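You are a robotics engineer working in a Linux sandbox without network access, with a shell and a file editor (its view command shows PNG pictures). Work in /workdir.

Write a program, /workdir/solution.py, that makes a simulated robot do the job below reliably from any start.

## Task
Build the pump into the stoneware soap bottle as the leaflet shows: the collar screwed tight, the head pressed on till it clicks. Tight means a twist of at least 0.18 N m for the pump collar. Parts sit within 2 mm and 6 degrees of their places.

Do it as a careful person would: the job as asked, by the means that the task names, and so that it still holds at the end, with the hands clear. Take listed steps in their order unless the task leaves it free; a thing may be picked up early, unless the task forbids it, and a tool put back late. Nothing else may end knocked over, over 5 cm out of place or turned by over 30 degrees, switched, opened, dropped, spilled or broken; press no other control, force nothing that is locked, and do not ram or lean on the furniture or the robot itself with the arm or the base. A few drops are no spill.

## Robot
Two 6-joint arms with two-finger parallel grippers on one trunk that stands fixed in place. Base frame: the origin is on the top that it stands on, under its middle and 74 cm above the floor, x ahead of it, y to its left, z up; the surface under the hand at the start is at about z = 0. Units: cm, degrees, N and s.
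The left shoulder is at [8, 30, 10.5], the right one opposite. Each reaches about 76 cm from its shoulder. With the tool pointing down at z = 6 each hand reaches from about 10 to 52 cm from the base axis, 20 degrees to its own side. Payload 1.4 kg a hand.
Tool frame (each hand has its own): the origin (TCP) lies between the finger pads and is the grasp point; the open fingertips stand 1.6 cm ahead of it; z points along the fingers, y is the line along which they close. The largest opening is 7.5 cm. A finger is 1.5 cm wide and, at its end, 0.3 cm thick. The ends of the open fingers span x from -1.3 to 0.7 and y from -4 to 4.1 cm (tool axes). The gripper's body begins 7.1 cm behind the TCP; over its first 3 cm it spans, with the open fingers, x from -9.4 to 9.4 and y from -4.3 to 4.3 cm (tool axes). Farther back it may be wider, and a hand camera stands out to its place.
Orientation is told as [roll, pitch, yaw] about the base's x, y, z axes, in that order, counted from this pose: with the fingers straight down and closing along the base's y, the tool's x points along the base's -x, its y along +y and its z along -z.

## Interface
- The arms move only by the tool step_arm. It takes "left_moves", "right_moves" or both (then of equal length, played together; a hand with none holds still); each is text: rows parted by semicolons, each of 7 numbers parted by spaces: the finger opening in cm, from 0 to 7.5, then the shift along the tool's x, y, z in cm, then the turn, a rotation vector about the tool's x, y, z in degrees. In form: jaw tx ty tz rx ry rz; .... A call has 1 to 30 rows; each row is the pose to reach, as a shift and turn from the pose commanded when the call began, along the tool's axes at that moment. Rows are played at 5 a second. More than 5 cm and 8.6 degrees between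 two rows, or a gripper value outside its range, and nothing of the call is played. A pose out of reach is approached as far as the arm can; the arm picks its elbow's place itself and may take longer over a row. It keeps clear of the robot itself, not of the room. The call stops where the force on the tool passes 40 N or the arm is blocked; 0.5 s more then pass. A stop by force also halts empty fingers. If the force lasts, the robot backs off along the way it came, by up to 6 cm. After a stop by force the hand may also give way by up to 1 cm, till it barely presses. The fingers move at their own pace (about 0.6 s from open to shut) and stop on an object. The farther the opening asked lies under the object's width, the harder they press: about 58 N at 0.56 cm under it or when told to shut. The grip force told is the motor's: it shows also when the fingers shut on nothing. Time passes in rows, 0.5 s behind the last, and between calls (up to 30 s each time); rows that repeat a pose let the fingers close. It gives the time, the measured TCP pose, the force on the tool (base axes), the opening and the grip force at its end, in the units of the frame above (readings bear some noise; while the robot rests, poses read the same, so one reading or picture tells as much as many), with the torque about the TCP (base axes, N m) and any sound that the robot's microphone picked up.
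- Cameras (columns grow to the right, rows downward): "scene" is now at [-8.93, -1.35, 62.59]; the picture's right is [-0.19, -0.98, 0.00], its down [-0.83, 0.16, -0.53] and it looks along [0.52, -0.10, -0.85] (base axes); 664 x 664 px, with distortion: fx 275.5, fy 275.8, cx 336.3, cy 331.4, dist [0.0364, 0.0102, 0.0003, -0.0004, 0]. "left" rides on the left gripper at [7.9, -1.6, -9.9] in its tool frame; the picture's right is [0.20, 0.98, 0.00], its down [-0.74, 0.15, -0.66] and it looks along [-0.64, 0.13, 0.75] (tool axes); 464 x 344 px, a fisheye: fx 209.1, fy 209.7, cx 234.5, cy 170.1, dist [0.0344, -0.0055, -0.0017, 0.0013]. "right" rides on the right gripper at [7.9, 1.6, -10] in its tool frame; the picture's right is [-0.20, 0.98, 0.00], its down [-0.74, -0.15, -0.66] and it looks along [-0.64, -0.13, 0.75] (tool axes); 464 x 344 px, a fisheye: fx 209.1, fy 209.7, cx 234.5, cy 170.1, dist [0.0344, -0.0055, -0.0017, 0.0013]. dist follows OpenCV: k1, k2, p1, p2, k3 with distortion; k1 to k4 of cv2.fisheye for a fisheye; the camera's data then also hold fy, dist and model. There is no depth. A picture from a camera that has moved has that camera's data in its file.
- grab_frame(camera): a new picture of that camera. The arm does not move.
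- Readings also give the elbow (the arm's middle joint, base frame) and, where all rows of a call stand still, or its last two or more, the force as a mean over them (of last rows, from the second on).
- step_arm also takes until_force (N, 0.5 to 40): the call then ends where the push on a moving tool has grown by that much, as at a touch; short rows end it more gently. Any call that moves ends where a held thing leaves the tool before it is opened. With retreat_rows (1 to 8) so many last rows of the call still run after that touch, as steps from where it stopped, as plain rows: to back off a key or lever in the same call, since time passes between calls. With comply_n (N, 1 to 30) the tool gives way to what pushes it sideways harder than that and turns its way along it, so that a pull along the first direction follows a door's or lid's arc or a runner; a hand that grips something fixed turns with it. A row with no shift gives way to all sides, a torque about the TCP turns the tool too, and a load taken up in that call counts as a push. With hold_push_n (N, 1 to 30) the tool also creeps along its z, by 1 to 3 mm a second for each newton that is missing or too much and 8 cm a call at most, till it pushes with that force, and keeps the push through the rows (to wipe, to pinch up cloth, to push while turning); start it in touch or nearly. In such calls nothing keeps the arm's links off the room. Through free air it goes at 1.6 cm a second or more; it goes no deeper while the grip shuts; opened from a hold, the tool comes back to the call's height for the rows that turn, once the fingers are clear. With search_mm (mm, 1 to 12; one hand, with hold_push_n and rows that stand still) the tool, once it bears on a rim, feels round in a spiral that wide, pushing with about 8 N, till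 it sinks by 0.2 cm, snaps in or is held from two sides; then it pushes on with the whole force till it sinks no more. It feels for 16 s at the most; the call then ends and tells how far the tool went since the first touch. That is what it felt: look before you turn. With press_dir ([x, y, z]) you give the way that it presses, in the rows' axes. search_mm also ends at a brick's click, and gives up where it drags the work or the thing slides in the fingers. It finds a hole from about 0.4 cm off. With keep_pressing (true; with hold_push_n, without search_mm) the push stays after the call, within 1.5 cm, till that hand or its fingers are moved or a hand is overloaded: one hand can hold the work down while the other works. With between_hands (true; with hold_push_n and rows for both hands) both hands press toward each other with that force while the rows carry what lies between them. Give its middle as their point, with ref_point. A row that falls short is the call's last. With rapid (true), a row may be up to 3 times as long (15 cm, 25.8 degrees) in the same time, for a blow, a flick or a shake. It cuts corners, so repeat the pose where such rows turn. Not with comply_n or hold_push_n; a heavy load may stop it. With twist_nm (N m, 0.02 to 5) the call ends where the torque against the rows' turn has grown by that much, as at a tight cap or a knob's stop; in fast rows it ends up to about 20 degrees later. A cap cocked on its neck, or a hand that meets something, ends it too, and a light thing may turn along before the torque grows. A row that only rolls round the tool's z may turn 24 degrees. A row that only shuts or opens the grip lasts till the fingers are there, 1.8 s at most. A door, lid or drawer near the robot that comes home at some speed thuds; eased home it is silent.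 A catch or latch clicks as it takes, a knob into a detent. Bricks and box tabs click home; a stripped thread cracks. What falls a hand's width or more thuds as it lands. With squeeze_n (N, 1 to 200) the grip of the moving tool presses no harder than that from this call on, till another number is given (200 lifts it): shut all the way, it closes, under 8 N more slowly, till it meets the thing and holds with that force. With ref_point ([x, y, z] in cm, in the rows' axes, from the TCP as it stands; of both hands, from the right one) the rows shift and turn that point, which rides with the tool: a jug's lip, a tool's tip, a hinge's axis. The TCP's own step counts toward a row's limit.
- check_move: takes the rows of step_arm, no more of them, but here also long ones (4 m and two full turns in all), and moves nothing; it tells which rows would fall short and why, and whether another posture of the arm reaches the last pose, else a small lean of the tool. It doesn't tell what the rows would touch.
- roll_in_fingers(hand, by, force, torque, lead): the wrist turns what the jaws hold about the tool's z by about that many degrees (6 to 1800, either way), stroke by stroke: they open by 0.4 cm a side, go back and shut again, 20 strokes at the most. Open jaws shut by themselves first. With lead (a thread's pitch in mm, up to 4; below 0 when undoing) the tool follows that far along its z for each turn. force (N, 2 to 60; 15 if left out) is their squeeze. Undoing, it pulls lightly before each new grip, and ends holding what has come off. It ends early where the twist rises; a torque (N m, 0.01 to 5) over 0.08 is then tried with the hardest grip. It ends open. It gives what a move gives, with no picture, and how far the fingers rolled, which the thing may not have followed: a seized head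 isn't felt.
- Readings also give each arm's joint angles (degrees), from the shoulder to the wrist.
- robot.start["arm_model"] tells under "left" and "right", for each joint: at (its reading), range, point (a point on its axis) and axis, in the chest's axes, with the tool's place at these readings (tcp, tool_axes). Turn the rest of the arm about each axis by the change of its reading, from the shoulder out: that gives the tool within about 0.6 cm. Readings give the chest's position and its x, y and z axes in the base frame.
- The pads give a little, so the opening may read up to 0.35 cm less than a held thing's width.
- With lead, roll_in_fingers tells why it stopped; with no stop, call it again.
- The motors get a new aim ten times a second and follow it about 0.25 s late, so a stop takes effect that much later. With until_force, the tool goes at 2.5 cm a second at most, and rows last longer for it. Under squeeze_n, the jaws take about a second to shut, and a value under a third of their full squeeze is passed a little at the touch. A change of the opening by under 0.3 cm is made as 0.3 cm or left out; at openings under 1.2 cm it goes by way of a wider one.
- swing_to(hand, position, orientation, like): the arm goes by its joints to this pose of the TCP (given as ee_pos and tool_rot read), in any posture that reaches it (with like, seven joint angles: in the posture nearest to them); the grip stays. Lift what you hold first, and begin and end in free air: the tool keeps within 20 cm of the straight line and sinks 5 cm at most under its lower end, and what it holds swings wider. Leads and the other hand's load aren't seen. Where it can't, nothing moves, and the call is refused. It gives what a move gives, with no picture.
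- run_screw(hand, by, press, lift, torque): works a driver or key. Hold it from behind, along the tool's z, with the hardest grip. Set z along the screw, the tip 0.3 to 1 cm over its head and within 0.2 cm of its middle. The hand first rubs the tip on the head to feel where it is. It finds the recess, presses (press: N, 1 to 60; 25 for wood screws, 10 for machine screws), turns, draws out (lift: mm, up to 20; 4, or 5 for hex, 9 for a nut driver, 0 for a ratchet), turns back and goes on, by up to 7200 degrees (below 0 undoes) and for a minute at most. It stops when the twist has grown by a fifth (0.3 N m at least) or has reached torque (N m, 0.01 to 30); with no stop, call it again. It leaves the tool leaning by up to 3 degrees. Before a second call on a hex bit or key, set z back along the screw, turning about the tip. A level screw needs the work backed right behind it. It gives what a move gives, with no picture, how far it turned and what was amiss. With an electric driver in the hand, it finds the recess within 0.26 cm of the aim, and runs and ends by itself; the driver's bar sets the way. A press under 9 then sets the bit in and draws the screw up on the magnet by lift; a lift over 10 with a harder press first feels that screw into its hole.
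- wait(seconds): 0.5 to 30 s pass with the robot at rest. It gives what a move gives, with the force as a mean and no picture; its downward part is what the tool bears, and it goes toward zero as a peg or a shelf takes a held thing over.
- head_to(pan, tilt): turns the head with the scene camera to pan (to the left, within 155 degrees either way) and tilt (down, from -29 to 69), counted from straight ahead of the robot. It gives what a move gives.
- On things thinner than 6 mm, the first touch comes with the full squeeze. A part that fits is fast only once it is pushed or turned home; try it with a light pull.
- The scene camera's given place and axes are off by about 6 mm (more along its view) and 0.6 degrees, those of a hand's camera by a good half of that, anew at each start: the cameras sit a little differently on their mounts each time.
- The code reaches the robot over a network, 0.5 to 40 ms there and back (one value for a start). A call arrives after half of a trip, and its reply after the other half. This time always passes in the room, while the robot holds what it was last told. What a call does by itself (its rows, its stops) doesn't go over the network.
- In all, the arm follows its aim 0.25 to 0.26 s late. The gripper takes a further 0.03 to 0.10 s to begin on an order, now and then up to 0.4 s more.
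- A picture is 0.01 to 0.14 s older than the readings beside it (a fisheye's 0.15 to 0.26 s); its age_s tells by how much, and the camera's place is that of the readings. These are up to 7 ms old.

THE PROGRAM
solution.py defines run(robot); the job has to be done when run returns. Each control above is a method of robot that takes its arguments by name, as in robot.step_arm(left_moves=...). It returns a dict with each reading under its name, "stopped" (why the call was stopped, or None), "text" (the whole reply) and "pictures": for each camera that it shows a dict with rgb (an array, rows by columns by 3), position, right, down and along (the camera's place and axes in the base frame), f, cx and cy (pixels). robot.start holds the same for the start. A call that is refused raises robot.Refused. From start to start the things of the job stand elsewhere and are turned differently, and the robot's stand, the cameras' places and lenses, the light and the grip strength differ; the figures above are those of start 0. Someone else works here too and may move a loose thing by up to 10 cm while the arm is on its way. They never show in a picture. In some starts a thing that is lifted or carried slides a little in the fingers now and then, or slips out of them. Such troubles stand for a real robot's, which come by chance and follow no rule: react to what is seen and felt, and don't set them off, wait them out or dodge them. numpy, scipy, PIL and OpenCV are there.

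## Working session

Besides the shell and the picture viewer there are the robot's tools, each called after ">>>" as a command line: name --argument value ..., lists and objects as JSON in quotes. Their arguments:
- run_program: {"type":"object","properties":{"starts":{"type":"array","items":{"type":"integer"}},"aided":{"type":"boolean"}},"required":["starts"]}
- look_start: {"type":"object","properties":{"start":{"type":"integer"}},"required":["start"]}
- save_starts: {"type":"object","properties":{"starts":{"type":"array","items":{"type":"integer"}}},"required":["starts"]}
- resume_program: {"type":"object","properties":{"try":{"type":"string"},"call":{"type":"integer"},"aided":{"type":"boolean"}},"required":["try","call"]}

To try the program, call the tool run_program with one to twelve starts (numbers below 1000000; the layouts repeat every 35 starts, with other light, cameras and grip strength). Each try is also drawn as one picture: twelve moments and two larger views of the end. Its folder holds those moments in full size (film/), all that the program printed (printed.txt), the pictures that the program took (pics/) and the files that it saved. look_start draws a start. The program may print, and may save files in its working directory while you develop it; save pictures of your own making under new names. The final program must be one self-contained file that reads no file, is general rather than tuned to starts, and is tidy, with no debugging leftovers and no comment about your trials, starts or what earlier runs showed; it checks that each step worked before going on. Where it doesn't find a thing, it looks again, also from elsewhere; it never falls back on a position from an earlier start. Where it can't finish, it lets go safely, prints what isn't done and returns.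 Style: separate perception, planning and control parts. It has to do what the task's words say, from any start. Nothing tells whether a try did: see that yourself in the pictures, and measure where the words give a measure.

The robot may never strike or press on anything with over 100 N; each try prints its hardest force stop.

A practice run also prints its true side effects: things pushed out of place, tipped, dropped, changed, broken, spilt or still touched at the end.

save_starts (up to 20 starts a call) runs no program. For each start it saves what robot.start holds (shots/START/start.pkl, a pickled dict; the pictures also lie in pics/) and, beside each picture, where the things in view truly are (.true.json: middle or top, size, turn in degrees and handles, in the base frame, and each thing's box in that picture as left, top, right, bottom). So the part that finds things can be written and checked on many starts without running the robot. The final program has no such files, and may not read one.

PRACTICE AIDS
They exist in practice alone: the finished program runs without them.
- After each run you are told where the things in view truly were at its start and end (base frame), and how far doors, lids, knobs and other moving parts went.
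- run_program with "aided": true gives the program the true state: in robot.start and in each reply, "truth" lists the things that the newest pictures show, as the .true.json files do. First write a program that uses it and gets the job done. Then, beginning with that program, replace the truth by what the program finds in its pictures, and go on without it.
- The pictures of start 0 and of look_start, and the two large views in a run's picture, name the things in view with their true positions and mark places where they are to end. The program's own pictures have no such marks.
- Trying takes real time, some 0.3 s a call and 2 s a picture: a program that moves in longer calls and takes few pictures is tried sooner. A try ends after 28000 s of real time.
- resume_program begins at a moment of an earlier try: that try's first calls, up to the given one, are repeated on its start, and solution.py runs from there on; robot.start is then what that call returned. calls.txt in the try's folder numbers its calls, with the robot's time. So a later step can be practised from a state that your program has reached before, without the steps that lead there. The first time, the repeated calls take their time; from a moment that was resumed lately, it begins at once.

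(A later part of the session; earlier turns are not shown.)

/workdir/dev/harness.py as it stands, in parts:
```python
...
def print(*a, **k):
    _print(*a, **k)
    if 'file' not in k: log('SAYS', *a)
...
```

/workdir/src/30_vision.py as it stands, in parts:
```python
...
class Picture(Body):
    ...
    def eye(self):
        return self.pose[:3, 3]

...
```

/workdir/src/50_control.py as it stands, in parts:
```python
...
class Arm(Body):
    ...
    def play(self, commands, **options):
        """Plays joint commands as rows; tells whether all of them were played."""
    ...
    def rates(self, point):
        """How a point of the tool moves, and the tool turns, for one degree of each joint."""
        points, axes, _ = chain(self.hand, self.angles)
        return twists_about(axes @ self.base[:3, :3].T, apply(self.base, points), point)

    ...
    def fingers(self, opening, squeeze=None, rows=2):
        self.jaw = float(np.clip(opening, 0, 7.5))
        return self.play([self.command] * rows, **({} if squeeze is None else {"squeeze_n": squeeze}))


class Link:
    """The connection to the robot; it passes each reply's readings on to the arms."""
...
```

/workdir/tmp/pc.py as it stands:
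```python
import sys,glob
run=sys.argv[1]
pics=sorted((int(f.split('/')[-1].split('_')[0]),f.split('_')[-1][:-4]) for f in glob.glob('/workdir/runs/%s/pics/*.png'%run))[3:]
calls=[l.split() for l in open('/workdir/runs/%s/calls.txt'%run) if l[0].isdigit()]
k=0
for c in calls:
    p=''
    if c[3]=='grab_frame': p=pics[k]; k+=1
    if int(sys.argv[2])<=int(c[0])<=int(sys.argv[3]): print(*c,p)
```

```bash
cd /workdir && ls runs | tail -14 && sed -n '488,512p' runs/046_start474/calls.txt | cut -c1-260; python3 tmp/pc.py 046_start474 490 510; cat tmp/v4.py; cat src/50_control.py
```

```text
045_start308
045_start311
045_start312
045_start313
046_start331
046_start400
046_start437
046_start474
046_start511
046_start548
046_start585
046_start622
047_start400
047_start474
488 743.0 s wait
489 743.0 s grab_frame
490 743.1 s grab_frame
491 745.5 s step_arm
492 746.6 s step_arm
493 748.1 s step_arm
494 749.7 s step_arm
495 750.7 s wait
496 750.7 s grab_frame
497 750.8 s grab_frame
498 753.2 s step_arm
499 754.2 s wait
500 754.2 s grab_frame
501 754.3 s grab_frame
502 756.0 s step_arm
503 757.4 s step_arm
504 759.5 s step_arm
505 760.5 s wait
506 760.6 s grab_frame
507 760.6 s grab_frame
508 764.5 s grab_frame
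509 767.2 s step_arm
510 767.2 s grab_frame
511 767.5 s grab_frame
512 769.8 s step_arm
490 743.1 s grab_frame (516, 'left')
491 745.5 s step_arm 
492 746.6 s step_arm 
493 748.1 s step_arm 
494 749.7 s step_arm 
495 750.7 s wait 
496 750.7 s grab_frame (522, 'right')
497 750.8 s grab_frame (523, 'left')
498 753.2 s step_arm 
499 754.2 s wait 
500 754.2 s grab_frame (526, 'right')
501 754.3 s grab_frame (527, 'left')
502 756.0 s step_arm 
503 757.4 s step_arm 
504 759.5 s step_arm 
505 760.5 s wait 
506 760.6 s grab_frame (533, 'right')
507 760.6 s grab_frame (534, 'left')
508 764.5 s grab_frame (535, 'scene')
509 767.2 s step_arm 
510 767.2 s grab_frame (537, 'right')
import sys,cv2,glob,numpy as np
run=sys.argv[1]; ids=[int(i) for i in sys.argv[2].split(',')]; crop=len(sys.argv)>3
ims=[]
for i in ids:
    for f in glob.glob('/workdir/runs/%s/pics/%03d_*.png'%(run,i)):
        im=cv2.imread(f)
        if crop and im.shape[0]<400: im=im[40:240,100:370]
        if crop and im.shape[0]>400: im=im[230:430,200:470]
        im=cv2.resize(im,(324,240),interpolation=cv2.INTER_AREA if not crop else cv2.INTER_CUBIC)
        cv2.putText(im,f.split('/')[-1][:-4],(2,14),0,0.5,(0,0,255),1); ims.append(im)
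ims+=[0*ims[0]]*(-len(ims)%4)
cv2.imwrite('/workdir/tmp/v.png',np.vstack([np.hstack(ims[i:i+4]) for i in range(0,len(ims),4)]))


# ======================================================================================
# CONTROL 1: moving soft arms with sticky joints to where they are wanted
# ======================================================================================

PUSH = np.array([0, 0, -1.0, 0, 0, 0])  # a wrench of one newton downwards


class Trouble(Exception):
    """A step did not work."""


class Slipped(Trouble):
    """A held part has left an arm's fingers."""

    def __init__(self, arm):
        super().__init__(f"the {arm.release().kind.name} has slipped out of the fingers")
        self.arm = arm


class Missed(Trouble):
    """The fingers have not got hold of a thing."""


class BottleLost(Trouble):
    """The bottle is not where it was thought to be."""


class Undone(Trouble):
    """The part that was built in last has left its place."""


class Lost(Trouble):
    """A part is not where it was thought to be, as some pictures show."""

    def __init__(self, message, pictures=()):
        super().__init__(message)
        self.pictures = list(pictures)


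def excess(error):
    """How far a weighed error of the tool goes beyond its tolerances (1 is just within): across, upright, turned."""
    return np.array([np.linalg.norm(error[:2]), abs(error[2]), np.linalg.norm(error[3:])])


class Arm(Body):
    """One arm. It keeps count of the pose commanded, since the robot's rows are relative to it."""

    FRICTION = np.array([0.35, 0.3, 0.4, 0.6, 0.65, 0.62])  # degrees by which an unloaded joint trails
    LOAD_FRICTION = 0.14  # the share of a joint's torque that is lost as well
    JERK = np.array([0.11, 0.14, 0.16, 0.14, 0.15, 0.17])  # scatter of a small step, degrees

    def __init__(self, link, hand, start):
        self.link, self.hand = link, hand
        self.calibration = Calibration(hand, self._joints_in(start))
        self.drag = np.zeros((2, 6))  # learnt: how much more each joint trails, forwards and backwards
        self.command, self.jaw = None, 7.5
        self.held, self.pinch, self.truing = None, None, np.eye(4)
        self.read(start)

    def _joints_in(self, reply):
        """The joint angles of a reply, refined by the TCP's place, which is told more finely."""
        side = SIDE[self.hand]
        q = (np.delete(reply[self.hand + "_joint angles"], 2) - [0, 0, 90, 0, 90, 0]) * [-side, 1, 1, 1, side, -side]
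        points, axes, tool = chain(self.hand, q)
        rates = twists_about(axes, points, tool[:3, 3])[:3]
        miss = reply[self.hand + "_ee_pos"] - tool[:3, 3]
        return q + rates.T @ np.linalg.solve(rates @ rates.T + 0.05 * np.eye(3), miss)

    def read(self, reply):
        """Takes in a reply's readings. A stop of either arm makes the measured pose the commanded one."""
        self.reading = self._joints_in(reply)
        self.gap = reply[self.hand + "_finger_gap"]
        self.force = np.array(reply[self.hand + "_contact_force"])
        self.moment = np.array(reply[self.hand + "_moment"])
        if self.command is None or reply.get("stopped"):
            self.command, self.counted = self.reading, False
        self.update()

    def update(self):
        self.lag = self.command - self.reading
        self.base = self.truing @ self.calibration.base
        self.angles = self.reading + self.calibration.errors(self.reading, self.lag)
        self.standing = self.figure(self.angles)
        self.tool = self.seat = self.standing.tool

    def true_to(self, tool=None):
        """Takes the tool to be where a picture has just shown it; with None, forgets that."""
        self.truing = np.eye(4) if tool is None else tool @ inverse(self.tool) @ self.truing
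        self.update()

    def figure(self, q, gap=None, loaded=True):
        load = None
        if loaded and self.held is not None:
            shell = apply(self.held.seat, self.held.kind.shell)
            load = np.pad(shell, ((0, 0), (0, 1)), constant_values=0.1)
        return Figure(self.hand, self.base, q, self.gap if gap is None else gap, load)

    def recount(self):
        """In free air: gives the arm an absolute command, so that the count is right again."""
        reading, tool = self.reading, forward(self.hand, self.reading)
        turn = Rotation.from_matrix(tool[:3, :3] @ TOOL_DOWN).as_euler("xyz", degrees=True)
        reply = self.link.call("swing_to", hand=self.hand, position=tool[:3, 3].tolist(), orientation=turn.tolist())
        if reply and not reply["stopped"]:
            self.command, self.counted = reading, True
            self.update()

    def play(self, commands, **options):
        """Plays joint commands as rows; tells whether all of them were played."""
        rows = []
        for command in commands:
            last = rows[-1] if rows else self.command
            step = difference(forward(self.hand, command), forward(self.hand, last))
            count = int(max(np.linalg.norm(step[:3]) / 3.6, np.linalg.norm(step[3:]) / 7.2)) + 1
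            rows += list(np.linspace(last, command, count + 1)[1:])
        for first in range(0, len(rows), 30):
            back = inverse(forward(self.hand, self.command))
            steps = [back @ forward(self.hand, row) for row in rows[first:first + 30]]
            text = ";".join(" ".join(f"{v:.4f}" for v in (self.jaw, *t[:3, 3], *rotvec(t))) for t in steps)
            before, lag, self.command = self.command, self.lag, rows[first:first + 30][-1]
            reply = self.link.call("step_arm", **{self.hand + "_moves": text}, **options)
            if reply is None:
                self.command = before
                self.update()
                return False
            fell_short = "out of reach" in reply["text"] and not reply["stopped"]
            if fell_short:
                self.command, self.counted = self.reading + lag, False
                self.update()
            for arm in self.link.arms.values():
                arm.check_grip(reply["stopped"] or "")
            if fell_short or reply["stopped"]:
                return False
        return True

    def check_grip(self, stop):
        if self.held and (self.gap < max(0.07, self.pinch.width - 0.7) or "left the tool" in stop):
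            raise Slipped(self)

    @property
    def feels_empty(self):
        """Whether the fingers have shut as far as they were told to. Rubber may still be between them."""
        return self.gap < self.jaw + 0.07

    def hold(self, thing, pinch):
        thing.ride(self)
        self.held, self.pinch = thing, pinch

    def release(self):
        thing, self.held = self.held, None
        thing.ride(None)
        return thing

    def trail(self, angles, way):
        """By how many degrees the joints trail their command when they turn these ways (+1, 0, -1)."""
        load = np.abs(weight_torques(self.hand, angles)) * self.LOAD_FRICTION / STIFFNESS
        return way * (self.FRICTION + load + np.where(way > 0, *self.drag))

    def _learn(self, way, start):
        """After a free move: joints that followed show their friction, those that stuck a lower bound of it."""
        extra = way * (self.lag - self.trail(self.angles, way))
        followed = way * (self.reading - start) > 0.12
        change = np.where(followed, 0.25 * np.clip(extra, -0.4, 0.4), 0.3 * np.clip(extra, 0, 0.4))
        self.drag = np.clip(self.drag + change * np.array([way > 0, way < 0]), -0.3, 0.9)

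    def _command_for(self, angles, lag):
        reading = angles - self.calibration.errors(angles - self.calibration.values[12:18], lag)
        return np.clip(reading + lag, JOINT_LOW, JOINT_HIGH)

    def effort(self, angles, wrench):
        """How far the commands must lead for the tool to exert this force (N) and torque (N m)."""
        points, axes, tool = chain(self.hand, angles)
        return twists_about(axes, points, tool[:3, 3]).T @ (wrench / np.repeat([100 * RAD, 1], 3)) / STIFFNESS

    def follow(self, path, pace=2.5, hold=1, wrench=None, **options):
        """Moves through joint angles, pace cm a row, each joint led by as much as it trails."""
        commands, last, lag, start = [], self.angles, self.lag, self.reading
        for angles in path:
            count = int(sweep(angles - last) / 1.75 / pace) + 1
            for point in np.linspace(last, angles, count + 1)[1:]:
                low, high = self.trail(point, -np.ones(6)), self.trail(point, np.ones(6))
                lag = np.clip(lag + 8 * (angles - last) / count, low, high)
                commands.append(self._command_for(point, lag + (0 if wrench is None else self.effort(point, wrench))))
            last = angles
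        done = self.play(commands + commands[-1:] * hold, **options)
        if done and wrench is None:
            self._learn((np.abs(self.reading - start) > 2) * (1 * (lag == high) - (lag == low)), start)
        return done

    def press(self, wrench, rows=3):
        """Builds up a force on what the tool touches, without moving."""
        lead = self.effort(self.angles, wrench)
        return self.play([self.command + lead * min(1, (k + 1) / rows) for k in range(rows + 1)])

    def relax(self):
        """Takes the force off."""
        return self.play([self.command - self.lag * share for share in (0.35, 0.7, 1, 1)])

    def line(self, target, pace=0.8, **options):
        """Moves the tool along a straight line."""
        start, back = self.tool, inverse(self.base)
        way = difference(target, start)
        count = int(max(np.linalg.norm(way[:3]) / 0.5, np.linalg.norm(way[3:]) / 4) / max(1, pace / 0.5)) + 1
        path = [backward(self.hand, back @ moved(start, way * k / count)) for k in range(1, count + 1)]
        return all(q is not None for q in path) and self.follow(path, pace=max(pace, 1.5), **options)

    def rates(self, point):
        """How a point of the tool moves, and the tool turns, for one degree of each joint."""
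        points, axes, _ = chain(self.hand, self.angles)
        return twists_about(axes @ self.base[:3, :3].T, apply(self.base, points), point)

    def shift(self, step, run_up=0.0, free=True):
        """Turns some joints by step and lets the others rest. A stuck joint can't make a very
        small step, so it may first go back by run_up."""
        way, start = np.sign(step), self.reading
        resting = np.clip(self.lag, -0.3 * self.FRICTION, 0.3 * self.FRICTION)
        lag = np.where(way == 0, resting, self.trail(self.angles, way))
        goal = self._command_for(self.angles + step, lag)
        short = np.abs(step) < run_up
        back = goal - short * (step + way * run_up + self.trail(self.angles, way) - self.trail(self.angles, -way))
        done = self.play([back, back, goal, goal, goal][2 * np.array_equal(back, goal):])
        if done and free:
            self._learn(way * ~short, start)
        return done

    def dip(self, depth):
        """Lowers the tool by the shoulder alone: its arc is nearly upright, and adds no scatter sideways."""
        return self.shift(np.eye(6)[1] * depth / -self.rates(self.position)[2, 1], free=depth < 0)

    def nudge(self, twist, point, gauge):
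        """One small step that moves a point of the tool by twist. Every joint that breaks loose
        adds scatter, so it uses the set of joints that is expected to leave the least error."""
        rates, wanted = gauge @ self.rates(point), gauge @ twist
        scatter = self.JERK ** 2 * (rates ** 2).sum(0) + 0.02
        best = np.inf, None
        for choice in range(1, 64):
            used = choice >> np.arange(6) & 1
            part = rates * used
            step = np.linalg.solve(part.T @ part + 0.05 * np.eye(6), part.T @ wanted)
            cost = ((part @ step - wanted) ** 2).sum() + scatter @ used + 0.05 * step @ step
            if cost < best[0]:
                best = cost, step
        return self.shift(best[1], run_up=0.3)

    def gauge(self, across, upright, turn):
        """Weighs an error of the tool against these tolerances; across is taken across the shoulder's arc."""
        arc = self.rates(self.position)[:3, 1]
        return block_diag(np.vstack([np.c_[np.eye(2), -arc[:2] / arc[2]] / across, UP / upright]), np.eye(3) / turn)

    def miss(self, target, point):
        """The twist that takes a point (in the tool's frame) to where target has it."""
        return np.r_[apply(target, point) - apply(self.tool, point), difference(target, self.tool)[3:]]

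    def settle(self, target, point, gauge, tries=8):
        """Nudges the tool till it is at target as gauge counts."""
        for _ in range(tries):
            twist = self.miss(target, point)
            errors = excess(gauge @ twist)
            turn_first = np.repeat([1, 4 if errors[2] > 1 else 1], 3)[:, None]
            if errors.max() < 1 or not self.nudge(twist, apply(self.tool, point), gauge * turn_first):
                break

    def fingers(self, opening, squeeze=None, rows=2):
        self.jaw = float(np.clip(opening, 0, 7.5))
        return self.play([self.command] * rows, **({} if squeeze is None else {"squeeze_n": squeeze}))


class Link:
    """The connection to the robot; it passes each reply's readings on to the arms."""

    def __init__(self, robot):
        self.robot = robot
        self.arms = {hand: Arm(self, hand, robot.start) for hand in SIDE}
        self.sounds = []
        self.crowdings = 0  # how often the robot has held an arm back from the other one

    def call(self, name, **arguments):
        """The reply, or None if the robot refused."""
        try:
            reply = getattr(self.robot, name)(**arguments)
        except self.robot.Refused:
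            return None
        if "left_ee_pos" in reply:
            self.sounds += [sound for sound in ("snap", "click", "thud") if sound in reply["text"]]
            self.crowdings += "meet the other arm" in reply["text"]
            for arm in self.arms.values():
                arm.read(reply)
        return reply
```

```bash
cd /workdir && cat > solution.py <<'E'
import numpy as np
def show(tag,r):
    print(tag, {k:r[k] for k in r if k.startswith('left_') or k.startswith('right_ee') or k=='stopped'})
    for t in r.get('truth',[]) if isinstance(r.get('truth'),list) else []:
        if any(w in t['name'] for w in ('collar','piston','bottle','barrel')): print('   ',{k:t[k] for k in t if k in('name','centre','size','yaw','tilt')})
    print(r.get('text','')[:300])
def run(robot):
    show('start',robot.start)
    for c in ('right','left'):
        r=robot.grab_frame(camera=c); show(c,r)
E
python3 tmp/v4.py 046_start474 515,516,522,523,526,527,533,534 crop
```

```text
(no output)
```

View /workdir/tmp/v.png

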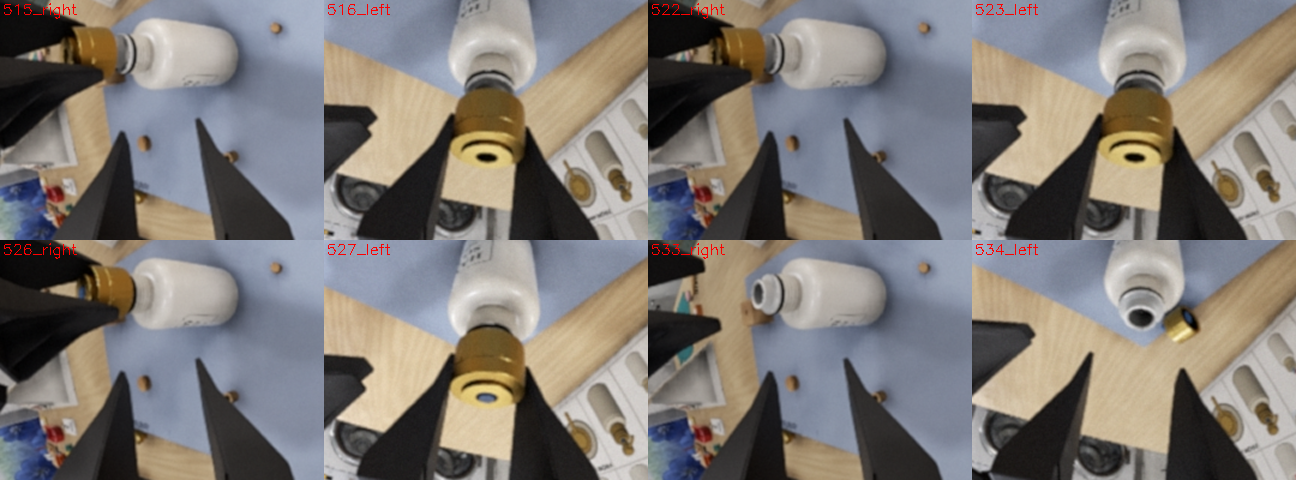

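>>> resume_program --try "046_start474" --call 502 --aided true

```text
start 474: the program ran to its end; ended at 756 s after 2 calls; force stops 0; side effects: pump collar is still touched; picture: runs/051_start474/film.png
truly, at the start (base frame, cm): stoneware bottle middle [34.8, 3.8, 6.4], turned -102.0 degrees; neck gasket middle [27.6, 19.5, 2.3], turned -100.0 degrees; pump barrel middle [40.3, -2.4, 2.2], turned 32.0 degrees; pump spring middle [37.0, 25.3, 2.3], turned 136.0 degrees; pump piston middle [28.7, 0.6, 3.0], turned 105.0 degrees; pump collar middle [43.7, 12.0, 2.7], turned 126.0 degrees; pump head middle [20.4, 26.3, 1.3], turned 114.0 degrees; blue work board middle [31.8, 11.2, 2.4], turned -100.0 degrees; soap pump leaflet middle [64.0, 2.5, 13.3], turned -81.0 degrees; salts carton middle [54.5, 65.5, 1.0], turned -175.0 degrees
truly, at the end (base frame, cm): stoneware bottle middle [34.8, 3.7, 6.4], turned -102.0 degrees; neck gasket middle [34.7, 3.6, 11.8], turned 68.0 degrees; pump piston middle [34.8, 3.6, 13.5], turned -8.0 degrees; pump collar middle [34.8, 3.6, 13.5], turned 55.0 degrees; pump head middle [20.4, 26.3, 1.3], turned 114.0 degrees; blue work board middle [31.8, 11.2, 2.4], turned -100.0 degrees; soap pump leaflet middle [64.0, 2.5, 13.3], turned -81.0 degrees
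start {'stopped': None, 'left_ee_pos': [34.29, 2.08, 15.33], 'left_tool_rot': [2.3, -24.9, -78.3], 'left_contact_force': [-1.1, 0.4, -0.4], 'left_mean force': [-1.01, 0.94, -0.43], 'left_moment': [-0.04, -0.03, 0.02], 'left_finger_gap': 3.75, 'left_grasp_force': 18.8, 'left_joint angles': [42.9, 15.6, 0.0, 80.9, 61.5, 77.9, -32.5], 'left_elbow': [12.69, 23.79, 35.91], 'right_ee_pos': [26.47, -0.76, 15.27]}
    {'name': 'stoneware bottle', 'centre': [34.8, 3.7, 6.4], 'size': [5.8, 5.8, 10.4], 'yaw': -102.0, 'tilt': 0}
    {'name': 'pump barrel', 'centre': [34.8, 3.7, 7.6], 'size': [2.9, 2.9, 10.8], 'yaw': 98.0, 'tilt': 0}
    {'name': 'pump piston', 'centre': [34.8, 3.6, 13.5], 'size': [1.5, 1.5, 3.6], 'yaw': -8.0, 'tilt': 2}
    {'name': 'pump collar', 'centre': [34.8, 3.6, 13.5], 'size': [3.7, 3.7, 2.9], 'yaw': 55.0, 'tilt': 3}
time_s: 756.0
left_ee_pos: [34.29, 2.08, 15.33]
left_tool_rot: [2.3, -24.9, -78.3]
left_contact_force: [-1.1, 0.4, -0.4]
left_mean force: [-1.01, 0.94, -0.43]
left_moment: [-0.04, -0.03, 0.02]
left_finger_gap: 3.75
left_grasp_force: 18.8
left_joint angles: [42.9, 15.6, 0.0, 80.9, 61.5, 77.9, -32.5]

right {'stopped': None}
    {'name': 'stoneware bottle', 'centre': [34.8, 3.7, 6.4], 'size': [5.8, 5.8, 10.4], 'yaw': -102.0, 'tilt': 0}
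    {'name': 'pump barrel', 'centre': [34.8, 3.7, 7.6], 'size': [2.9, 2.9, 10.8], 'yaw': 98.0, 'tilt': 0}
    {'name': 'pump piston', 'centre': [34.8, 3.6, 13.5], 'size': [1.5, 1.5, 3.6], 'yaw': -8.0, 'tilt': 2}
    {'name': 'pump collar', 'centre': [34.8, 3.6, 13.5], 'size': [3.7, 3.7, 2.9], 'yaw': 55.0, 'tilt': 3}
taken
left {'stopped': None}
    {'name': 'stoneware bottle', 'centre': [34.8, 3.7, 6.4], 'size': [5.8, 5.8, 10.4], 'yaw': -102.0, 'tilt': 0}
    {'name': 'pump barrel', 'centre': [34.8, 3.7, 7.6], 'size': [2.9, 2.9, 10.8], 'yaw': 98.0, 'tilt': 0}
    {'name': 'pump piston', 'centre': [34.8, 3.6, 13.5], 'size': [1.5, 1.5, 3.6], 'yaw': -8.0, 'tilt': 2}
    {'name': 'pump collar', 'centre': [34.8, 3.6, 13.5], 'size': [3.7, 3.7, 2.9], 'yaw': 55.0, 'tilt': 3}
taken
```

>>> resume_program --try "046_start474" --call 503 --aided true

```text
start 474: the program ran to its end; ended at 757 s after 2 calls; force stops 0; side effects: none; picture: runs/052_start474/film.png
truly, at the start (base frame, cm): stoneware bottle middle [34.8, 3.8, 6.4], turned -102.0 degrees; neck gasket middle [27.6, 19.5, 2.3], turned -100.0 degrees; pump barrel middle [40.3, -2.4, 2.2], turned 32.0 degrees; pump spring middle [37.0, 25.3, 2.3], turned 136.0 degrees; pump piston middle [28.7, 0.6, 3.0], turned 105.0 degrees; pump collar middle [43.7, 12.0, 2.7], turned 126.0 degrees; pump head middle [20.4, 26.3, 1.3], turned 114.0 degrees; blue work board middle [31.8, 11.2, 2.4], turned -100.0 degrees; soap pump leaflet middle [64.0, 2.5, 13.3], turned -81.0 degrees; salts carton middle [54.5, 65.5, 1.0], turned -175.0 degrees
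truly, at the end (base frame, cm): stoneware bottle middle [34.8, 3.7, 6.4], turned -102.0 degrees; neck gasket middle [34.7, 3.7, 11.8], turned 49.0 degrees; pump barrel middle [34.8, 3.7, 7.6], turned 79.0 degrees; pump piston middle [42.5, -3.3, 2.6], turned 172.0 degrees; pump collar middle [43.0, -3.0, 3.1], turned 166.0 degrees; pump head middle [20.4, 26.3, 1.3], turned 114.0 degrees; blue work board middle [31.8, 11.2, 2.4], turned -100.0 degrees; soap pump leaflet middle [64.0, 2.5, 13.3], turned -81.0 degrees
start {'stopped': None, 'left_ee_pos': [34.33, 2.11, 15.28], 'left_tool_rot': [2.3, -24.8, -78.2], 'left_contact_force': [-1.4, 0.6, -0.5], 'left_mean force': [-1.15, 1.03, -0.43], 'left_moment': [-0.04, -0.03, 0.03], 'left_finger_gap': 4.74, 'left_grasp_force': 0.1, 'left_joint angles': [42.8, 15.7, 0.0, 80.9, 61.5, 77.9, -32.5], 'left_elbow': [12.69, 23.79, 35.91], 'right_ee_pos': [26.47, -0.76, 15.27]}
    {'name': 'stoneware bottle', 'centre': [34.8, 3.7, 6.4], 'size': [5.8, 5.8, 10.4], 'yaw': -102.0, 'tilt': 0}
    {'name': 'pump piston', 'centre': [42.6, -3.4, 2.7], 'size': [1.5, 1.5, 3.6], 'yaw': 173.0, 'tilt': 96}
    {'name': 'pump collar', 'centre': [43.1, -3.0, 3.1], 'size': [3.7, 3.7, 2.9], 'yaw': 166.0, 'tilt': 90}
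time_s: 757.4
left_ee_pos: [34.33, 2.11, 15.28]
left_tool_rot: [2.3, -24.8, -78.2]
left_contact_force: [-1.4, 0.6, -0.5]
left_mean force: [-1.15, 1.03, -0.43]
left_moment: [-0.04, -0.03, 0.03]
left_finger_gap: 4.74
left_grasp_force: 0.1
left_joint angles: [42.8, 15.7, 0.0, 80.9, 61.5, 77.9, -32.5]
l
right {'stopped': None}
    {'name': 'stoneware bottle', 'centre': [34.8, 3.7, 6.4], 'size': [5.8, 5.8, 10.4], 'yaw': -102.0, 'tilt': 0}
    {'name': 'pump barrel', 'centre': [34.8, 3.7, 7.6], 'size': [2.9, 2.9, 10.8], 'yaw': 79.0, 'tilt': 0}
    {'name': 'pump piston', 'centre': [42.6, -3.4, 2.7], 'size': [1.5, 1.5, 3.6], 'yaw': 173.0, 'tilt': 96}
    {'name': 'pump collar', 'centre': [43.1, -3.0, 3.1], 'size': [3.7, 3.7, 2.9], 'yaw': 166.0, 'tilt': 90}
taken
left {'stopped': None}
    {'name': 'stoneware bottle', 'centre': [34.8, 3.7, 6.4], 'size': [5.8, 5.8, 10.4], 'yaw': -102.0, 'tilt': 0}
    {'name': 'pump barrel', 'centre': [34.8, 3.7, 7.6], 'size': [2.9, 2.9, 10.8], 'yaw': 79.0, 'tilt': 0}
    {'name': 'pump piston', 'centre': [42.5, -3.3, 2.6], 'size': [1.5, 1.5, 3.6], 'yaw': 172.0, 'tilt': 96}
    {'name': 'pump collar', 'centre': [43.0, -3.0, 3.1], 'size': [3.7, 3.7, 2.9], 'yaw': 166.0, 'tilt': 90}
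taken
```

```bash
cd /workdir && grep -n "COLLAR" src/44_grasps.py src/40_planning.py | head; sed -n 1,75p src/44_grasps.py; cat > tmp/probe.py <<'E'

def show(tag,r):
    print(tag, r.get('left_ee_pos'), r.get('left_mean force'), r.get('left_finger_gap'), [w for w in ('thud','click','snap') if w in r['text']])
    for t in r.get('truth',[]):
        if any(w in t['name'] for w in ('collar','piston','barrel')): print('   ',t['name'],t['centre'],t['yaw'],t['tilt'])
def run(robot):
    link=Link(robot); arm=link.arms['left']; arm.jaw=0
    def look(tag):
        robot.grab_frame(camera='right'); show(tag,robot.wait(seconds=0.5))
    for d in DIPS:
        arm.play([arm.command+np.eye(6)[1]*d/-arm.rates(arm.position)[2,1]]*3); look('dip')
    arm.fingers(OPEN,200,4); look('open')
E
(cat src/*.py tmp/probe.py; echo "DIPS=[0.25,0.25,0.25]; OPEN=4.76") > solution.py
```

```text
src/44_grasps.py:61:    Step(COLLAR, [Pinch(1.6, 3.76, 0.85, 20)], Pinch(0.6, 3.76, 0.6, 20, True), "piston",
src/44_grasps.py:65:COLLAR_TIGHT, THREAD_PITCH = 9.22, 0.3
src/44_grasps.py:262:            low = shifted(tool, UP * (COLLAR_TIGHT - height))


# ======================================================================================
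# PLANNING 2: the steps of the leaflet, and how to take hold of each part for them
# ======================================================================================

PAD = np.array([0.05, 0, 1.0])  # the middle of a fingertip
PAD_CORNERS = np.array([[0.65, 0, 1.6], [-0.55, 0, 1.6]])


def backed(tool, distance):
    return tool @ pose([0, 0, -distance])


class Pinch:
    """A grip across a part at some height on it. The fingers come from its top (or from its
    bottom) and reach past that height by `overhang`; a shallow grip, of something that lies flat,
    is made with their blunt corners. Across a rubber ring they shut no further than `jaw`.
    A ring that is taken by its wall has its axis `aside` from between them; a spout is taken so far `out`."""

    def __init__(self, height, width, overhang, squeeze, from_below=False, jaw=0.0, aside=0.0, out=0.0):
        self.point, self.width, self.overhang = np.array([out, 0, height]), width, overhang
        self.squeeze, self.jaw, self.aside = squeeze, jaw, aside
        self.frame, self.shallow = pose(self.point, rot_x(180 * from_below)), overhang < 0.1

    def hold(self, spin, lean):
        """The tool's pose in the part's frame."""
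        axes = tool_axes(spin, lean)
        down = -axes[2]
        pad = PAD_CORNERS[1] if self.shallow else PAD + UP * max(0, 0.6 - 0.36 * self.width)
        pad = pad + down * (((PAD_CORNERS - pad) @ down).max() - self.overhang)
        return self.frame @ pose(-axes @ (pad + [0, self.aside, 0]), axes)


class Step:
    """A part's way into the bottle. Heights are those of its origin over the bottle's foot.

    pinches: the grips for putting it in, the best first; spare: a grip that leaves room for those.
    guide: the thing that it is lined up with. gates: where it is lined up on the way down, as
    (height, point of the part to centre, tolerance). rim: where it meets a tight opening, if any."""

    def __init__(self, kind, pinches, spare, guide, gates, rim, release, seat):
        self.kind, self.name, self.pinches, self.pinch, self.spare = kind, kind.name, pinches, pinches[0], spare
        self.guide, self.gates, self.rim, self.release, self.seat = guide, gates, rim, release, seat


HOVER = 0.5  # a part is lined up this far over a tight opening
SPOUT_PINCH = Pinch(1.63, 0.64, 0.6, 20, out=2.6)
STEPS = [
    Step(GASKET, [Pinch(0.14, 0.36, 0.07, 3, aside=1.24), Pinch(0.14, 2.92, 0.38, 3, jaw=2.62)],
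         Pinch(0.14, 0.36, 0.45, 3, True, aside=1.24), "bottle",
         [(11.7, 0, 0.3), (10.76, 0, 0.08)], None, 10.76, 10.43),
    Step(BARREL, [Pinch(9.85, 2.9, 0.55, 15)], Pinch(7.2, 2.14, 0.8, 15, True), "bottle",
         [(12.3, 0, 0.4), (5.5, 5.5, 0.15), (3.8, 6.6, 0.15)], None, 2.2, 1.0),
    Step(BALL, [Pinch(0, 1.2, 0.4, 6)], Pinch(0, 1.2, 0.3, 6, True), "barrel",
         [(13.5, 0, 0.4), (12.5, 0, 0.2)], None, 12.5, 7.6),
    Step(SPRING, [Pinch(1.7, 1.45, 0.55, 4)], Pinch(0.45, 1.45, 0.5, 4, True), "barrel",
         [(13.2, 0, 0.35)], (11.79, 0, 0.07), 11.0, 8.3),
    Step(PISTON, [Pinch(3.0, 0.98, 0.8, 10)], Pinch(0.45, 1.49, 0.5, 10, True), "barrel",
         [(13.2, 0, 0.35)], (11.79, 0, 0.06), 10.75, 10.45),
    Step(COLLAR, [Pinch(1.6, 3.76, 0.85, 20)], Pinch(0.6, 3.76, 0.6, 20, True), "piston",
         [(15.3, 0, 0.35), (13.0, 2.3, 0.3)], (11.75, 2.3, 0.06), 10.7, 10.14),
    Step(HEAD, [Pinch(1.6, 2.56, 0.6, 20)], Pinch(0.42, 1.7, 0.45, 20, True), "piston",
         [(15.4, 0, 0.3)], (14.0, 0, 0.06), 13.0, 13.0)]
COLLAR_TIGHT, THREAD_PITCH = 9.22, 0.3
BODY_PINCH = Pinch(6, 5.8, 0.6, 28)

Way = namedtuple("Way", "cost hand pinch hold opening rise")
Handover = namedtuple("Handover", "cost pinch hold place")
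Strokes = namedtuple("Strokes", "cost hand lean spin angle")


class Grasps:
    """Chooses hand, direction and lean of a grip so that both ends of a carry are within reach."""
```

>>> resume_program --try "046_start474" --call 502 --aided true

```text
start 474: the program ran to its end; ended at 765 s after 12 calls; force stops 0; side effects: none; picture: runs/053_start474/film.png
truly, at the start (base frame, cm): stoneware bottle middle [34.8, 3.8, 6.4], turned -102.0 degrees; neck gasket middle [27.6, 19.5, 2.3], turned -100.0 degrees; pump barrel middle [40.3, -2.4, 2.2], turned 32.0 degrees; pump spring middle [37.0, 25.3, 2.3], turned 136.0 degrees; pump piston middle [28.7, 0.6, 3.0], turned 105.0 degrees; pump collar middle [43.7, 12.0, 2.7], turned 126.0 degrees; pump head middle [20.4, 26.3, 1.3], turned 114.0 degrees; blue work board middle [31.8, 11.2, 2.4], turned -100.0 degrees; soap pump leaflet middle [64.0, 2.5, 13.3], turned -81.0 degrees; salts carton middle [54.5, 65.5, 1.0], turned -175.0 degrees
truly, at the end (base frame, cm): stoneware bottle middle [34.8, 3.4, 6.4], turned -102.0 degrees; neck gasket middle [34.8, 3.4, 11.8], turned 58.0 degrees; pump piston middle [34.8, 3.5, 13.5], turned -24.0 degrees; pump collar middle [34.8, 3.4, 12.8], turned 52.0 degrees; pump head middle [20.4, 26.3, 1.3], turned 114.0 degrees; blue work board middle [31.8, 11.2, 2.4], turned -100.0 degrees; soap pump leaflet middle [64.0, 2.5, 13.3], turned -81.0 degrees
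dip [34.31, 2.1, 15.28] [-0.55, 1.17, 0.84] 3.75 []
    pump piston [34.8, 3.6, 13.5] -8.0 2
    pump collar [34.9, 3.6, 13.5] 55.0 3
dip [34.35, 2.13, 14.61] [-1.8, 1.28, -0.61] 3.7 []
    pump piston [34.9, 3.5, 13.5] -25.0 1
    pump collar [34.9, 3.6, 12.9] 52.0 1
dip [34.36, 2.12, 14.6] [-0.74, 0.59, 1.76] 3.7 []
    pump piston [34.9, 3.5, 13.5] -25.0 1
    pump collar [34.9, 3.6, 12.8] 52.0 1
open [34.37, 2.09, 14.32] [-1.06, 0.99, -0.48] 4.71 []
    pump piston [34.8, 3.5, 13.5] -24.0 0
    pump collar [34.8, 3.4, 12.8] 52.0 0
```

```bash
cd /workdir && (cat src/*.py tmp/probe.py; echo "DIPS=[]; OPEN=4.76") > solution.py
```

```text
(no output)
```

>>> resume_program --try "046_start474" --call 502 --aided true

```text
start 474: the program ran to its end; ended at 758 s after 3 calls; force stops 0; side effects: none; picture: runs/054_start474/film.png
truly, at the start (base frame, cm): stoneware bottle middle [34.8, 3.8, 6.4], turned -102.0 degrees; neck gasket middle [27.6, 19.5, 2.3], turned -100.0 degrees; pump barrel middle [40.3, -2.4, 2.2], turned 32.0 degrees; pump spring middle [37.0, 25.3, 2.3], turned 136.0 degrees; pump piston middle [28.7, 0.6, 3.0], turned 105.0 degrees; pump collar middle [43.7, 12.0, 2.7], turned 126.0 degrees; pump head middle [20.4, 26.3, 1.3], turned 114.0 degrees; blue work board middle [31.8, 11.2, 2.4], turned -100.0 degrees; soap pump leaflet middle [64.0, 2.5, 13.3], turned -81.0 degrees; salts carton middle [54.5, 65.5, 1.0], turned -175.0 degrees
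truly, at the end (base frame, cm): stoneware bottle middle [34.8, 3.7, 6.4], turned -102.0 degrees; neck gasket middle [34.7, 3.7, 11.8], turned 49.0 degrees; pump barrel middle [34.8, 3.7, 7.6], turned 79.0 degrees; pump piston middle [42.4, -3.3, 2.6], turned 171.0 degrees; pump collar middle [42.9, -3.0, 3.0], turned 166.0 degrees; pump head middle [20.4, 26.3, 1.3], turned 114.0 degrees; blue work board middle [31.8, 11.2, 2.4], turned -100.0 degrees; soap pump leaflet middle [64.0, 2.5, 13.3], turned -81.0 degrees
open [34.33, 2.11, 15.28] [-0.9, 1.22, -0.42] 4.74 []
    pump barrel [34.8, 3.7, 7.6] 79.0 0
    pump piston [42.4, -3.3, 2.6] 171.0 97
    pump collar [42.9, -3.0, 3.0] 166.0 90
```

```bash
cd /workdir && grep -n "class Slab" -A32 src/20_shapes.py; grep -n "BOARD_TOP\|BOARD_HALF" src/*.py | head -20; sed -n 140,200p src/36_finder.py; grep -n "def find_bottle" -A32 src/36_finder.py; grep -n "def find_leaflet" -A25 src/36_finder.py; sed -n 1,60p src/40_planning.py
```

```text
112:class Slab:
113-    """The work board: x across its depth, y along its width, with rounded edges."""
114-
115-    def distance(self, points):
116-        d = np.abs(points - UP * BOARD_TOP / 2) - [*BOARD_HALF, BOARD_TOP / 2] + BOARD_BEVEL
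117-        return np.linalg.norm(np.maximum(d, 0), axis=-1) + np.minimum(d.max(-1), 0) - BOARD_BEVEL
118-
119-    def shell(self):
120-        return np.array([[*-BOARD_HALF, 0], [*BOARD_HALF, BOARD_TOP]])
121-
122-    def outline(self, eye, step):
123-        points, normals = [], []
124-        for axis, sign in ((0, 1), (0, -1), (1, 1), (1, -1)):
125-            out, along = np.eye(3)[axis] * sign, np.eye(3)[1 - axis]
126-            spine = out * (BOARD_HALF[axis] - BOARD_BEVEL) + UP * (BOARD_TOP - BOARD_BEVEL)
127-            if eye @ out > BOARD_HALF[axis]:
128-                spine[2] = BOARD_BEVEL - 0.08
129-            normal = unit(np.cross(along, eye - spine))
130-            normal *= np.sign(normal @ out)
131-            run = np.arange(1 - BOARD_HALF[1 - axis], BOARD_HALF[1 - axis] - 0.9, max(step, 0.6))
132-            points.append(spine + BOARD_BEVEL * normal + run[:, None] * along)
133-            normals.append(np.tile(normal, (len(run), 1)))
134-        return np.vstack(points), np.vstack(normals)
135-
136-
137-def rod(start, end, radius, count):
138-    """Spheres (x, y, z, radius) along a line."""
139-    return np.column_stack([np.linspace(start, end, count), np.full(count, radius)])
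140-
141-
142-def finger_spheres():
143-    rows = []
144-    for z, back in ((1.45, -0.7), (1.05, -1.1), (0.6, -1.55), (0.1, -2.0), (-0.5, -2.6), (-1.2, -3.3),
src/20_shapes.py:109:BOARD_HALF, BOARD_TOP, BOARD_BEVEL = np.array([14.0, 20.0]), 1.2, 0.3
src/20_shapes.py:116:        d = np.abs(points - UP * BOARD_TOP / 2) - [*BOARD_HALF, BOARD_TOP / 2] + BOARD_BEVEL
src/20_shapes.py:120:        return np.array([[*-BOARD_HALF, 0], [*BOARD_HALF, BOARD_TOP]])
src/20_shapes.py:126:            spine = out * (BOARD_HALF[axis] - BOARD_BEVEL) + UP * (BOARD_TOP - BOARD_BEVEL)
src/20_shapes.py:127:            if eye @ out > BOARD_HALF[axis]:
src/20_shapes.py:131:            run = np.arange(1 - BOARD_HALF[1 - axis], BOARD_HALF[1 - axis] - 0.9, max(step, 0.6))
src/34_eyes.py:96:        colours = picture.sample(picture.project(np.stack([x, y, np.full_like(x, BOARD_TOP)], -1)))
src/36_finder.py:145:        hits = [eye + rays * ((z - eye[2]) / np.minimum(rays[:, 2:], -1e-3)) for z in (BOARD_TOP, 0)]
src/36_finder.py:146:        top, foot = ((np.abs(apply(back, hit)[:, :2]) - BOARD_HALF).max(1) for hit in hits)
src/40_planning.py:15:        self.fixtures = [Thing(kind, board.pose @ pose([*at, BOARD_TOP]), spread(0, 0)) for kind, at in FIXTURES]
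src/40_planning.py:28:        return BOARD_TOP * (np.abs(apply(inverse(self.board.pose), points)[..., :2]) < BOARD_HALF).all(-1)
src/44_grasps.py:247:            lift = UP * (BOARD_TOP + 0.1 - points[:, 2].min())

    def behind(self, points, skip=None):
        """What lies behind points in the picture: is it board, is it table, is it known at all, and where."""
        room, eye, back = self.room, self.picture.eye, inverse(self.room.board.pose)
        rays = points - eye
        hits = [eye + rays * ((z - eye[2]) / np.minimum(rays[:, 2:], -1e-3)) for z in (BOARD_TOP, 0)]
        top, foot = ((np.abs(apply(back, hit)[:, :2]) - BOARD_HALF).max(1) for hit in hits)
        pixel = np.linalg.norm(rays, axis=1) / self.picture.focal[0]
        hit = np.where(top[:, None] < 0, *hits)
        known = self.picture.sees(points, margin=0.015) & (apply(inverse(room.leaflet), hit)[:, 0] < -pixel)
        known &= (np.hypot(hit[:, 0], hit[:, 1]) > 7.5) & (hit[:, 0] > 0) & (np.abs(hit[:, 1]) < 48)
        known &= (hit[:, 0] > 11) | (np.abs(hit[:, 1]) < 18.5)
        for thing in room.obstacles() + self.picture.bottles:
            if thing.kind is not skip and not isinstance(thing.carrier, Arm):
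                known[known] = ~thing.hides(eye, hit[known], 0.1 + np.median(pixel))
        return top < -0.3 - pixel, np.minimum(top, foot) > 0.15 + pixel, known, apply(back, hit)[:, :2]

    def _bare(self):
        """The cells of the grid that show the board, and those that show the table."""
        *surfaces, known, _ = self.behind(self.points.reshape(-1, 3))
        known &= np.linalg.norm(self.points - self.picture.eye, axis=-1).ravel() < 2.3 * self.picture.eye[2]
        return [(known & surface).reshape(self.points.shape[:2]) for surface in surfaces]

    def light(self, places, width):
        """How board and table differ from their usual tone within about width of these places."""
        if width not in self.lights:
            self.lights[width] = [
                np.dstack([local_median(self.tones[..., k] - usual[k], mask, width / self.SPACING) for k in range(3)])
                if mask.sum() > 100 else 0 * self.tones for mask, usual in zip(self._bare(), self.usual)]
        cells = np.clip((places - self.LOW) / self.SPACING, 0, np.array(self.tones.shape[:2]) - 1).round().astype(int)
        return [light[cells[:, 0], cells[:, 1]] * self.gain for light in self.lights[width]]

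    def tones_at(self, points):
        return (tone(self.picture.sample(self.picture.project(points))) - self.usual[0]) * self.gain

    def evidence(self, points, kind):
        """For each point: 1 where the picture has a kind's colour, -1 where it shows bare board or table, else 0."""
        tones, table = self.tones_at(points), (self.usual[1] - self.usual[0]) * self.gain
        on_board, on_table, known, places = self.behind(points, kind)
        lights = self.light(places, 2 + kind.radius * (0.6 if kind is BOTTLE else 0.25))
        bare = sum(there * (likelihood(tones - usual - light, lit) + 0.1 * likelihood(tones - usual, lit)
                            + 0.2 * likelihood(tones - usual - light / 2, shaded))
                   for there, usual, light, (lit, shaded)
                   in zip((~on_table, ~on_board), (0, table), lights, (BOARD_COLOURS, TABLE_COLOURS)))
        brink = 20 * likelihood(tones, BRINK_COLOUR) * ~(on_board | on_table)
        light = np.where(on_table[:, None], lights[1], lights[0])
        own = (likelihood(tones, LOOKS[kind].colour) + likelihood(tones - light, LOOKS[kind].colour)) / 2
        against = 0.5 if kind is SPRING else 1
        votes = (own / against - bare * against - 0.15) / (own / against + bare + brink + 0.5)
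        return (known * votes).astype(np.float32)


Match = namedtuple("Match", "score fit pose")


def repeats(kind, turns):
    """For each way to lie, how many of those before it are much the same."""
    alike = turns[:, :, 2] @ turns[:, :, 2].T
    if kind is HEAD:
        alike = np.minimum(alike, turns[:, :, 0] @ turns[:, :, 0].T)
    return np.tril((np.abs(alike) if kind is SPRING else alike) > 0.93, -1).sum(1)
483:    def find_bottle(self, picture, least=0.4):
484-        """Looks for the bottle all over a picture; tells whether that much of its outline was found."""
485-        if not self.find(BOTTLE, [picture]):
486-            return False
487-        trial = self._outlined_bottle(picture, 0.7, (8, 3, 2))
488-        self.room.things["bottle"].pose = trial.pose
489-        return trial.support > least
490-
491-    def bottle_has_moved(self):
492-        """Looks at the bottle with the scene camera, and follows it if someone has moved it."""
493-        bottle, picture = self.room.things["bottle"], self.eyes.look("scene")
494-        before, support = bottle.pose, self._outlined_bottle(picture, 0.15, (2, 2)).support
495-        if (support < 0.6 and self.find_bottle(picture, max(0.55, support + 0.15))
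496-                and np.linalg.norm(bottle.position - before[:3, 3]) > 1.3):
497-            return True
498-        bottle.pose = before
499-        return False
219:    def find_leaflet(self, picture):
220-        """The line where the leaflet stands on the table, behind the board."""
221-        x, y = np.meshgrid(np.arange(15.5, 30, 0.15), np.arange(-16, 16.1, 1.0))
222-        points = apply(self.room.board.pose, np.stack([x, y, 0 * x], -1))
223-        tones = self.backdrop(picture).tones_at(points)
224-        paper = np.sign(likelihood(tones, GREY) - likelihood(tones - TABLE_TONE, TABLE_COLOURS[0]))
225-        paper *= picture.sees(points)
226-        lines = [(foot, turn, x - foot + y * np.tan(turn * RAD))
227-                 for foot in np.arange(16.5, 27, 0.15) for turn in np.arange(-12, 12.1, 1.0)]
228-        foot, turn, _ = max(lines, key=lambda line: (paper * np.sign(line[2]) * (np.abs(line[2]) < 1.2)).sum())
229-        self.room.leaflet = self.room.board.pose @ pose([foot - 0.4, 0, 0], rot_z(turn) @ rot_y(20))
230-
231-    def _resting(self, kind, turns, places):
232-        """A thing so turned, with its centre over these places, lowered on to what is under it:
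233-        its skins, its origins, and by how far its weight misses its support."""
234-        centre = self.skins[kind].mean(0)
235-        points = (self.skins[kind] - centre) @ turns.transpose(0, 2, 1).astype(np.float32)
236-        points[..., :2] += places[:, None].astype(np.float32)
237-        gaps = points[..., 2] - self.room.floor(points).astype(np.float32)
238-        lift = 0.25 * LOOKS[kind].cell - gaps.min(1)
239-        points[..., 2] += lift[:, None]
240-        ways = CIRCLE[::3, :2].astype(np.float32)
241-        aloft = np.maximum(gaps + lift[:, None] - 0.15, 0)[..., None]
242-        props = (points - points.mean(1, keepdims=True))[..., :2] @ ways.T - 5 * aloft
243-        return points, np.column_stack([places, lift]) - turns @ centre, np.maximum(-props.max(1).min(1), 0)
244-


# ======================================================================================
# PLANNING 1: what is in the way, routes round it, and places to look from
# ======================================================================================


class Room:
    """All that is known to stand on the table."""

    FLOOR_ALLOWANCE = 0.3  # the fingers may come this much nearer to what things rest on

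    def __init__(self, board):
        self.board = board
        self.fixtures = [Thing(kind, board.pose @ pose([*at, BOARD_TOP]), spread(0, 0)) for kind, at in FIXTURES]
        self.things = {}
        self.built, self.steadied = ["bottle"], None
        self.leaflet = board.pose @ pose([17.5, 0, 0], rot_y(20))

    def expect_on_peg(self, kind):
        self.things[kind.name] = Thing(kind, pose(apply(self.board.pose, PEG_SEATS[kind])))

    def obstacles(self, skip=()):
        return [thing for thing in (*self.fixtures, *self.things.values()) if thing not in skip]

    def floor(self, points):
        """Height of the board or the table under these points."""
        return BOARD_TOP * (np.abs(apply(inverse(self.board.pose), points)[..., :2]) < BOARD_HALF).all(-1)

    def clearance(self, spheres, skip=()):
        centres, radii = spheres[:, :3], spheres[:, 3]
        gaps = np.minimum(centres[:, 2], self.board.distance(centres)) + self.FLOOR_ALLOWANCE * (radii < 1.5)
        gaps = np.minimum(gaps, -apply(inverse(self.leaflet), centres)[:, 0])
        gaps = np.minimum(gaps, np.hypot(centres[:, 0], centres[:, 1]) - 5.5)
        gaps = np.minimum(gaps, np.maximum(47 - np.abs(centres[:, 1]), centres[:, 2] - 28))
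        foot = np.hypot(centres[:, 0] - 6, np.abs(centres[:, 1]) - 30)
        gaps = np.minimum(gaps, np.maximum(foot - 7.5, centres[:, 2] - 15))
        least = (gaps - radii).min()
        for thing in self.obstacles(skip):
            middle = apply(thing.pose, thing.kind.middle)
            near = np.linalg.norm(centres - middle, axis=1) - radii - thing.kind.radius < min(least, 4)
            if near.any():
                least = min(least, (thing.distance(centres[near]) - radii[near]).min())
        return min(least, 4)


def spheres_apart(a, b):
    return (cdist(a[:, :3], b[:, :3]) - a[:, 3:] - b[:, 3]).min()


class Planner:
    """Finds postures and routes. Joint angles here are true ones, not readings."""

    def __init__(self, room, arms):
        self.room, self.arms = room, arms
        self.random = np.random.default_rng(0)

    def margin(self, hand, q):
        """Degrees to the nearest end of a joint's range."""
        return -99.0 if q is None else joint_margin(q - self.arms[hand].calibration.values[12:18])
```

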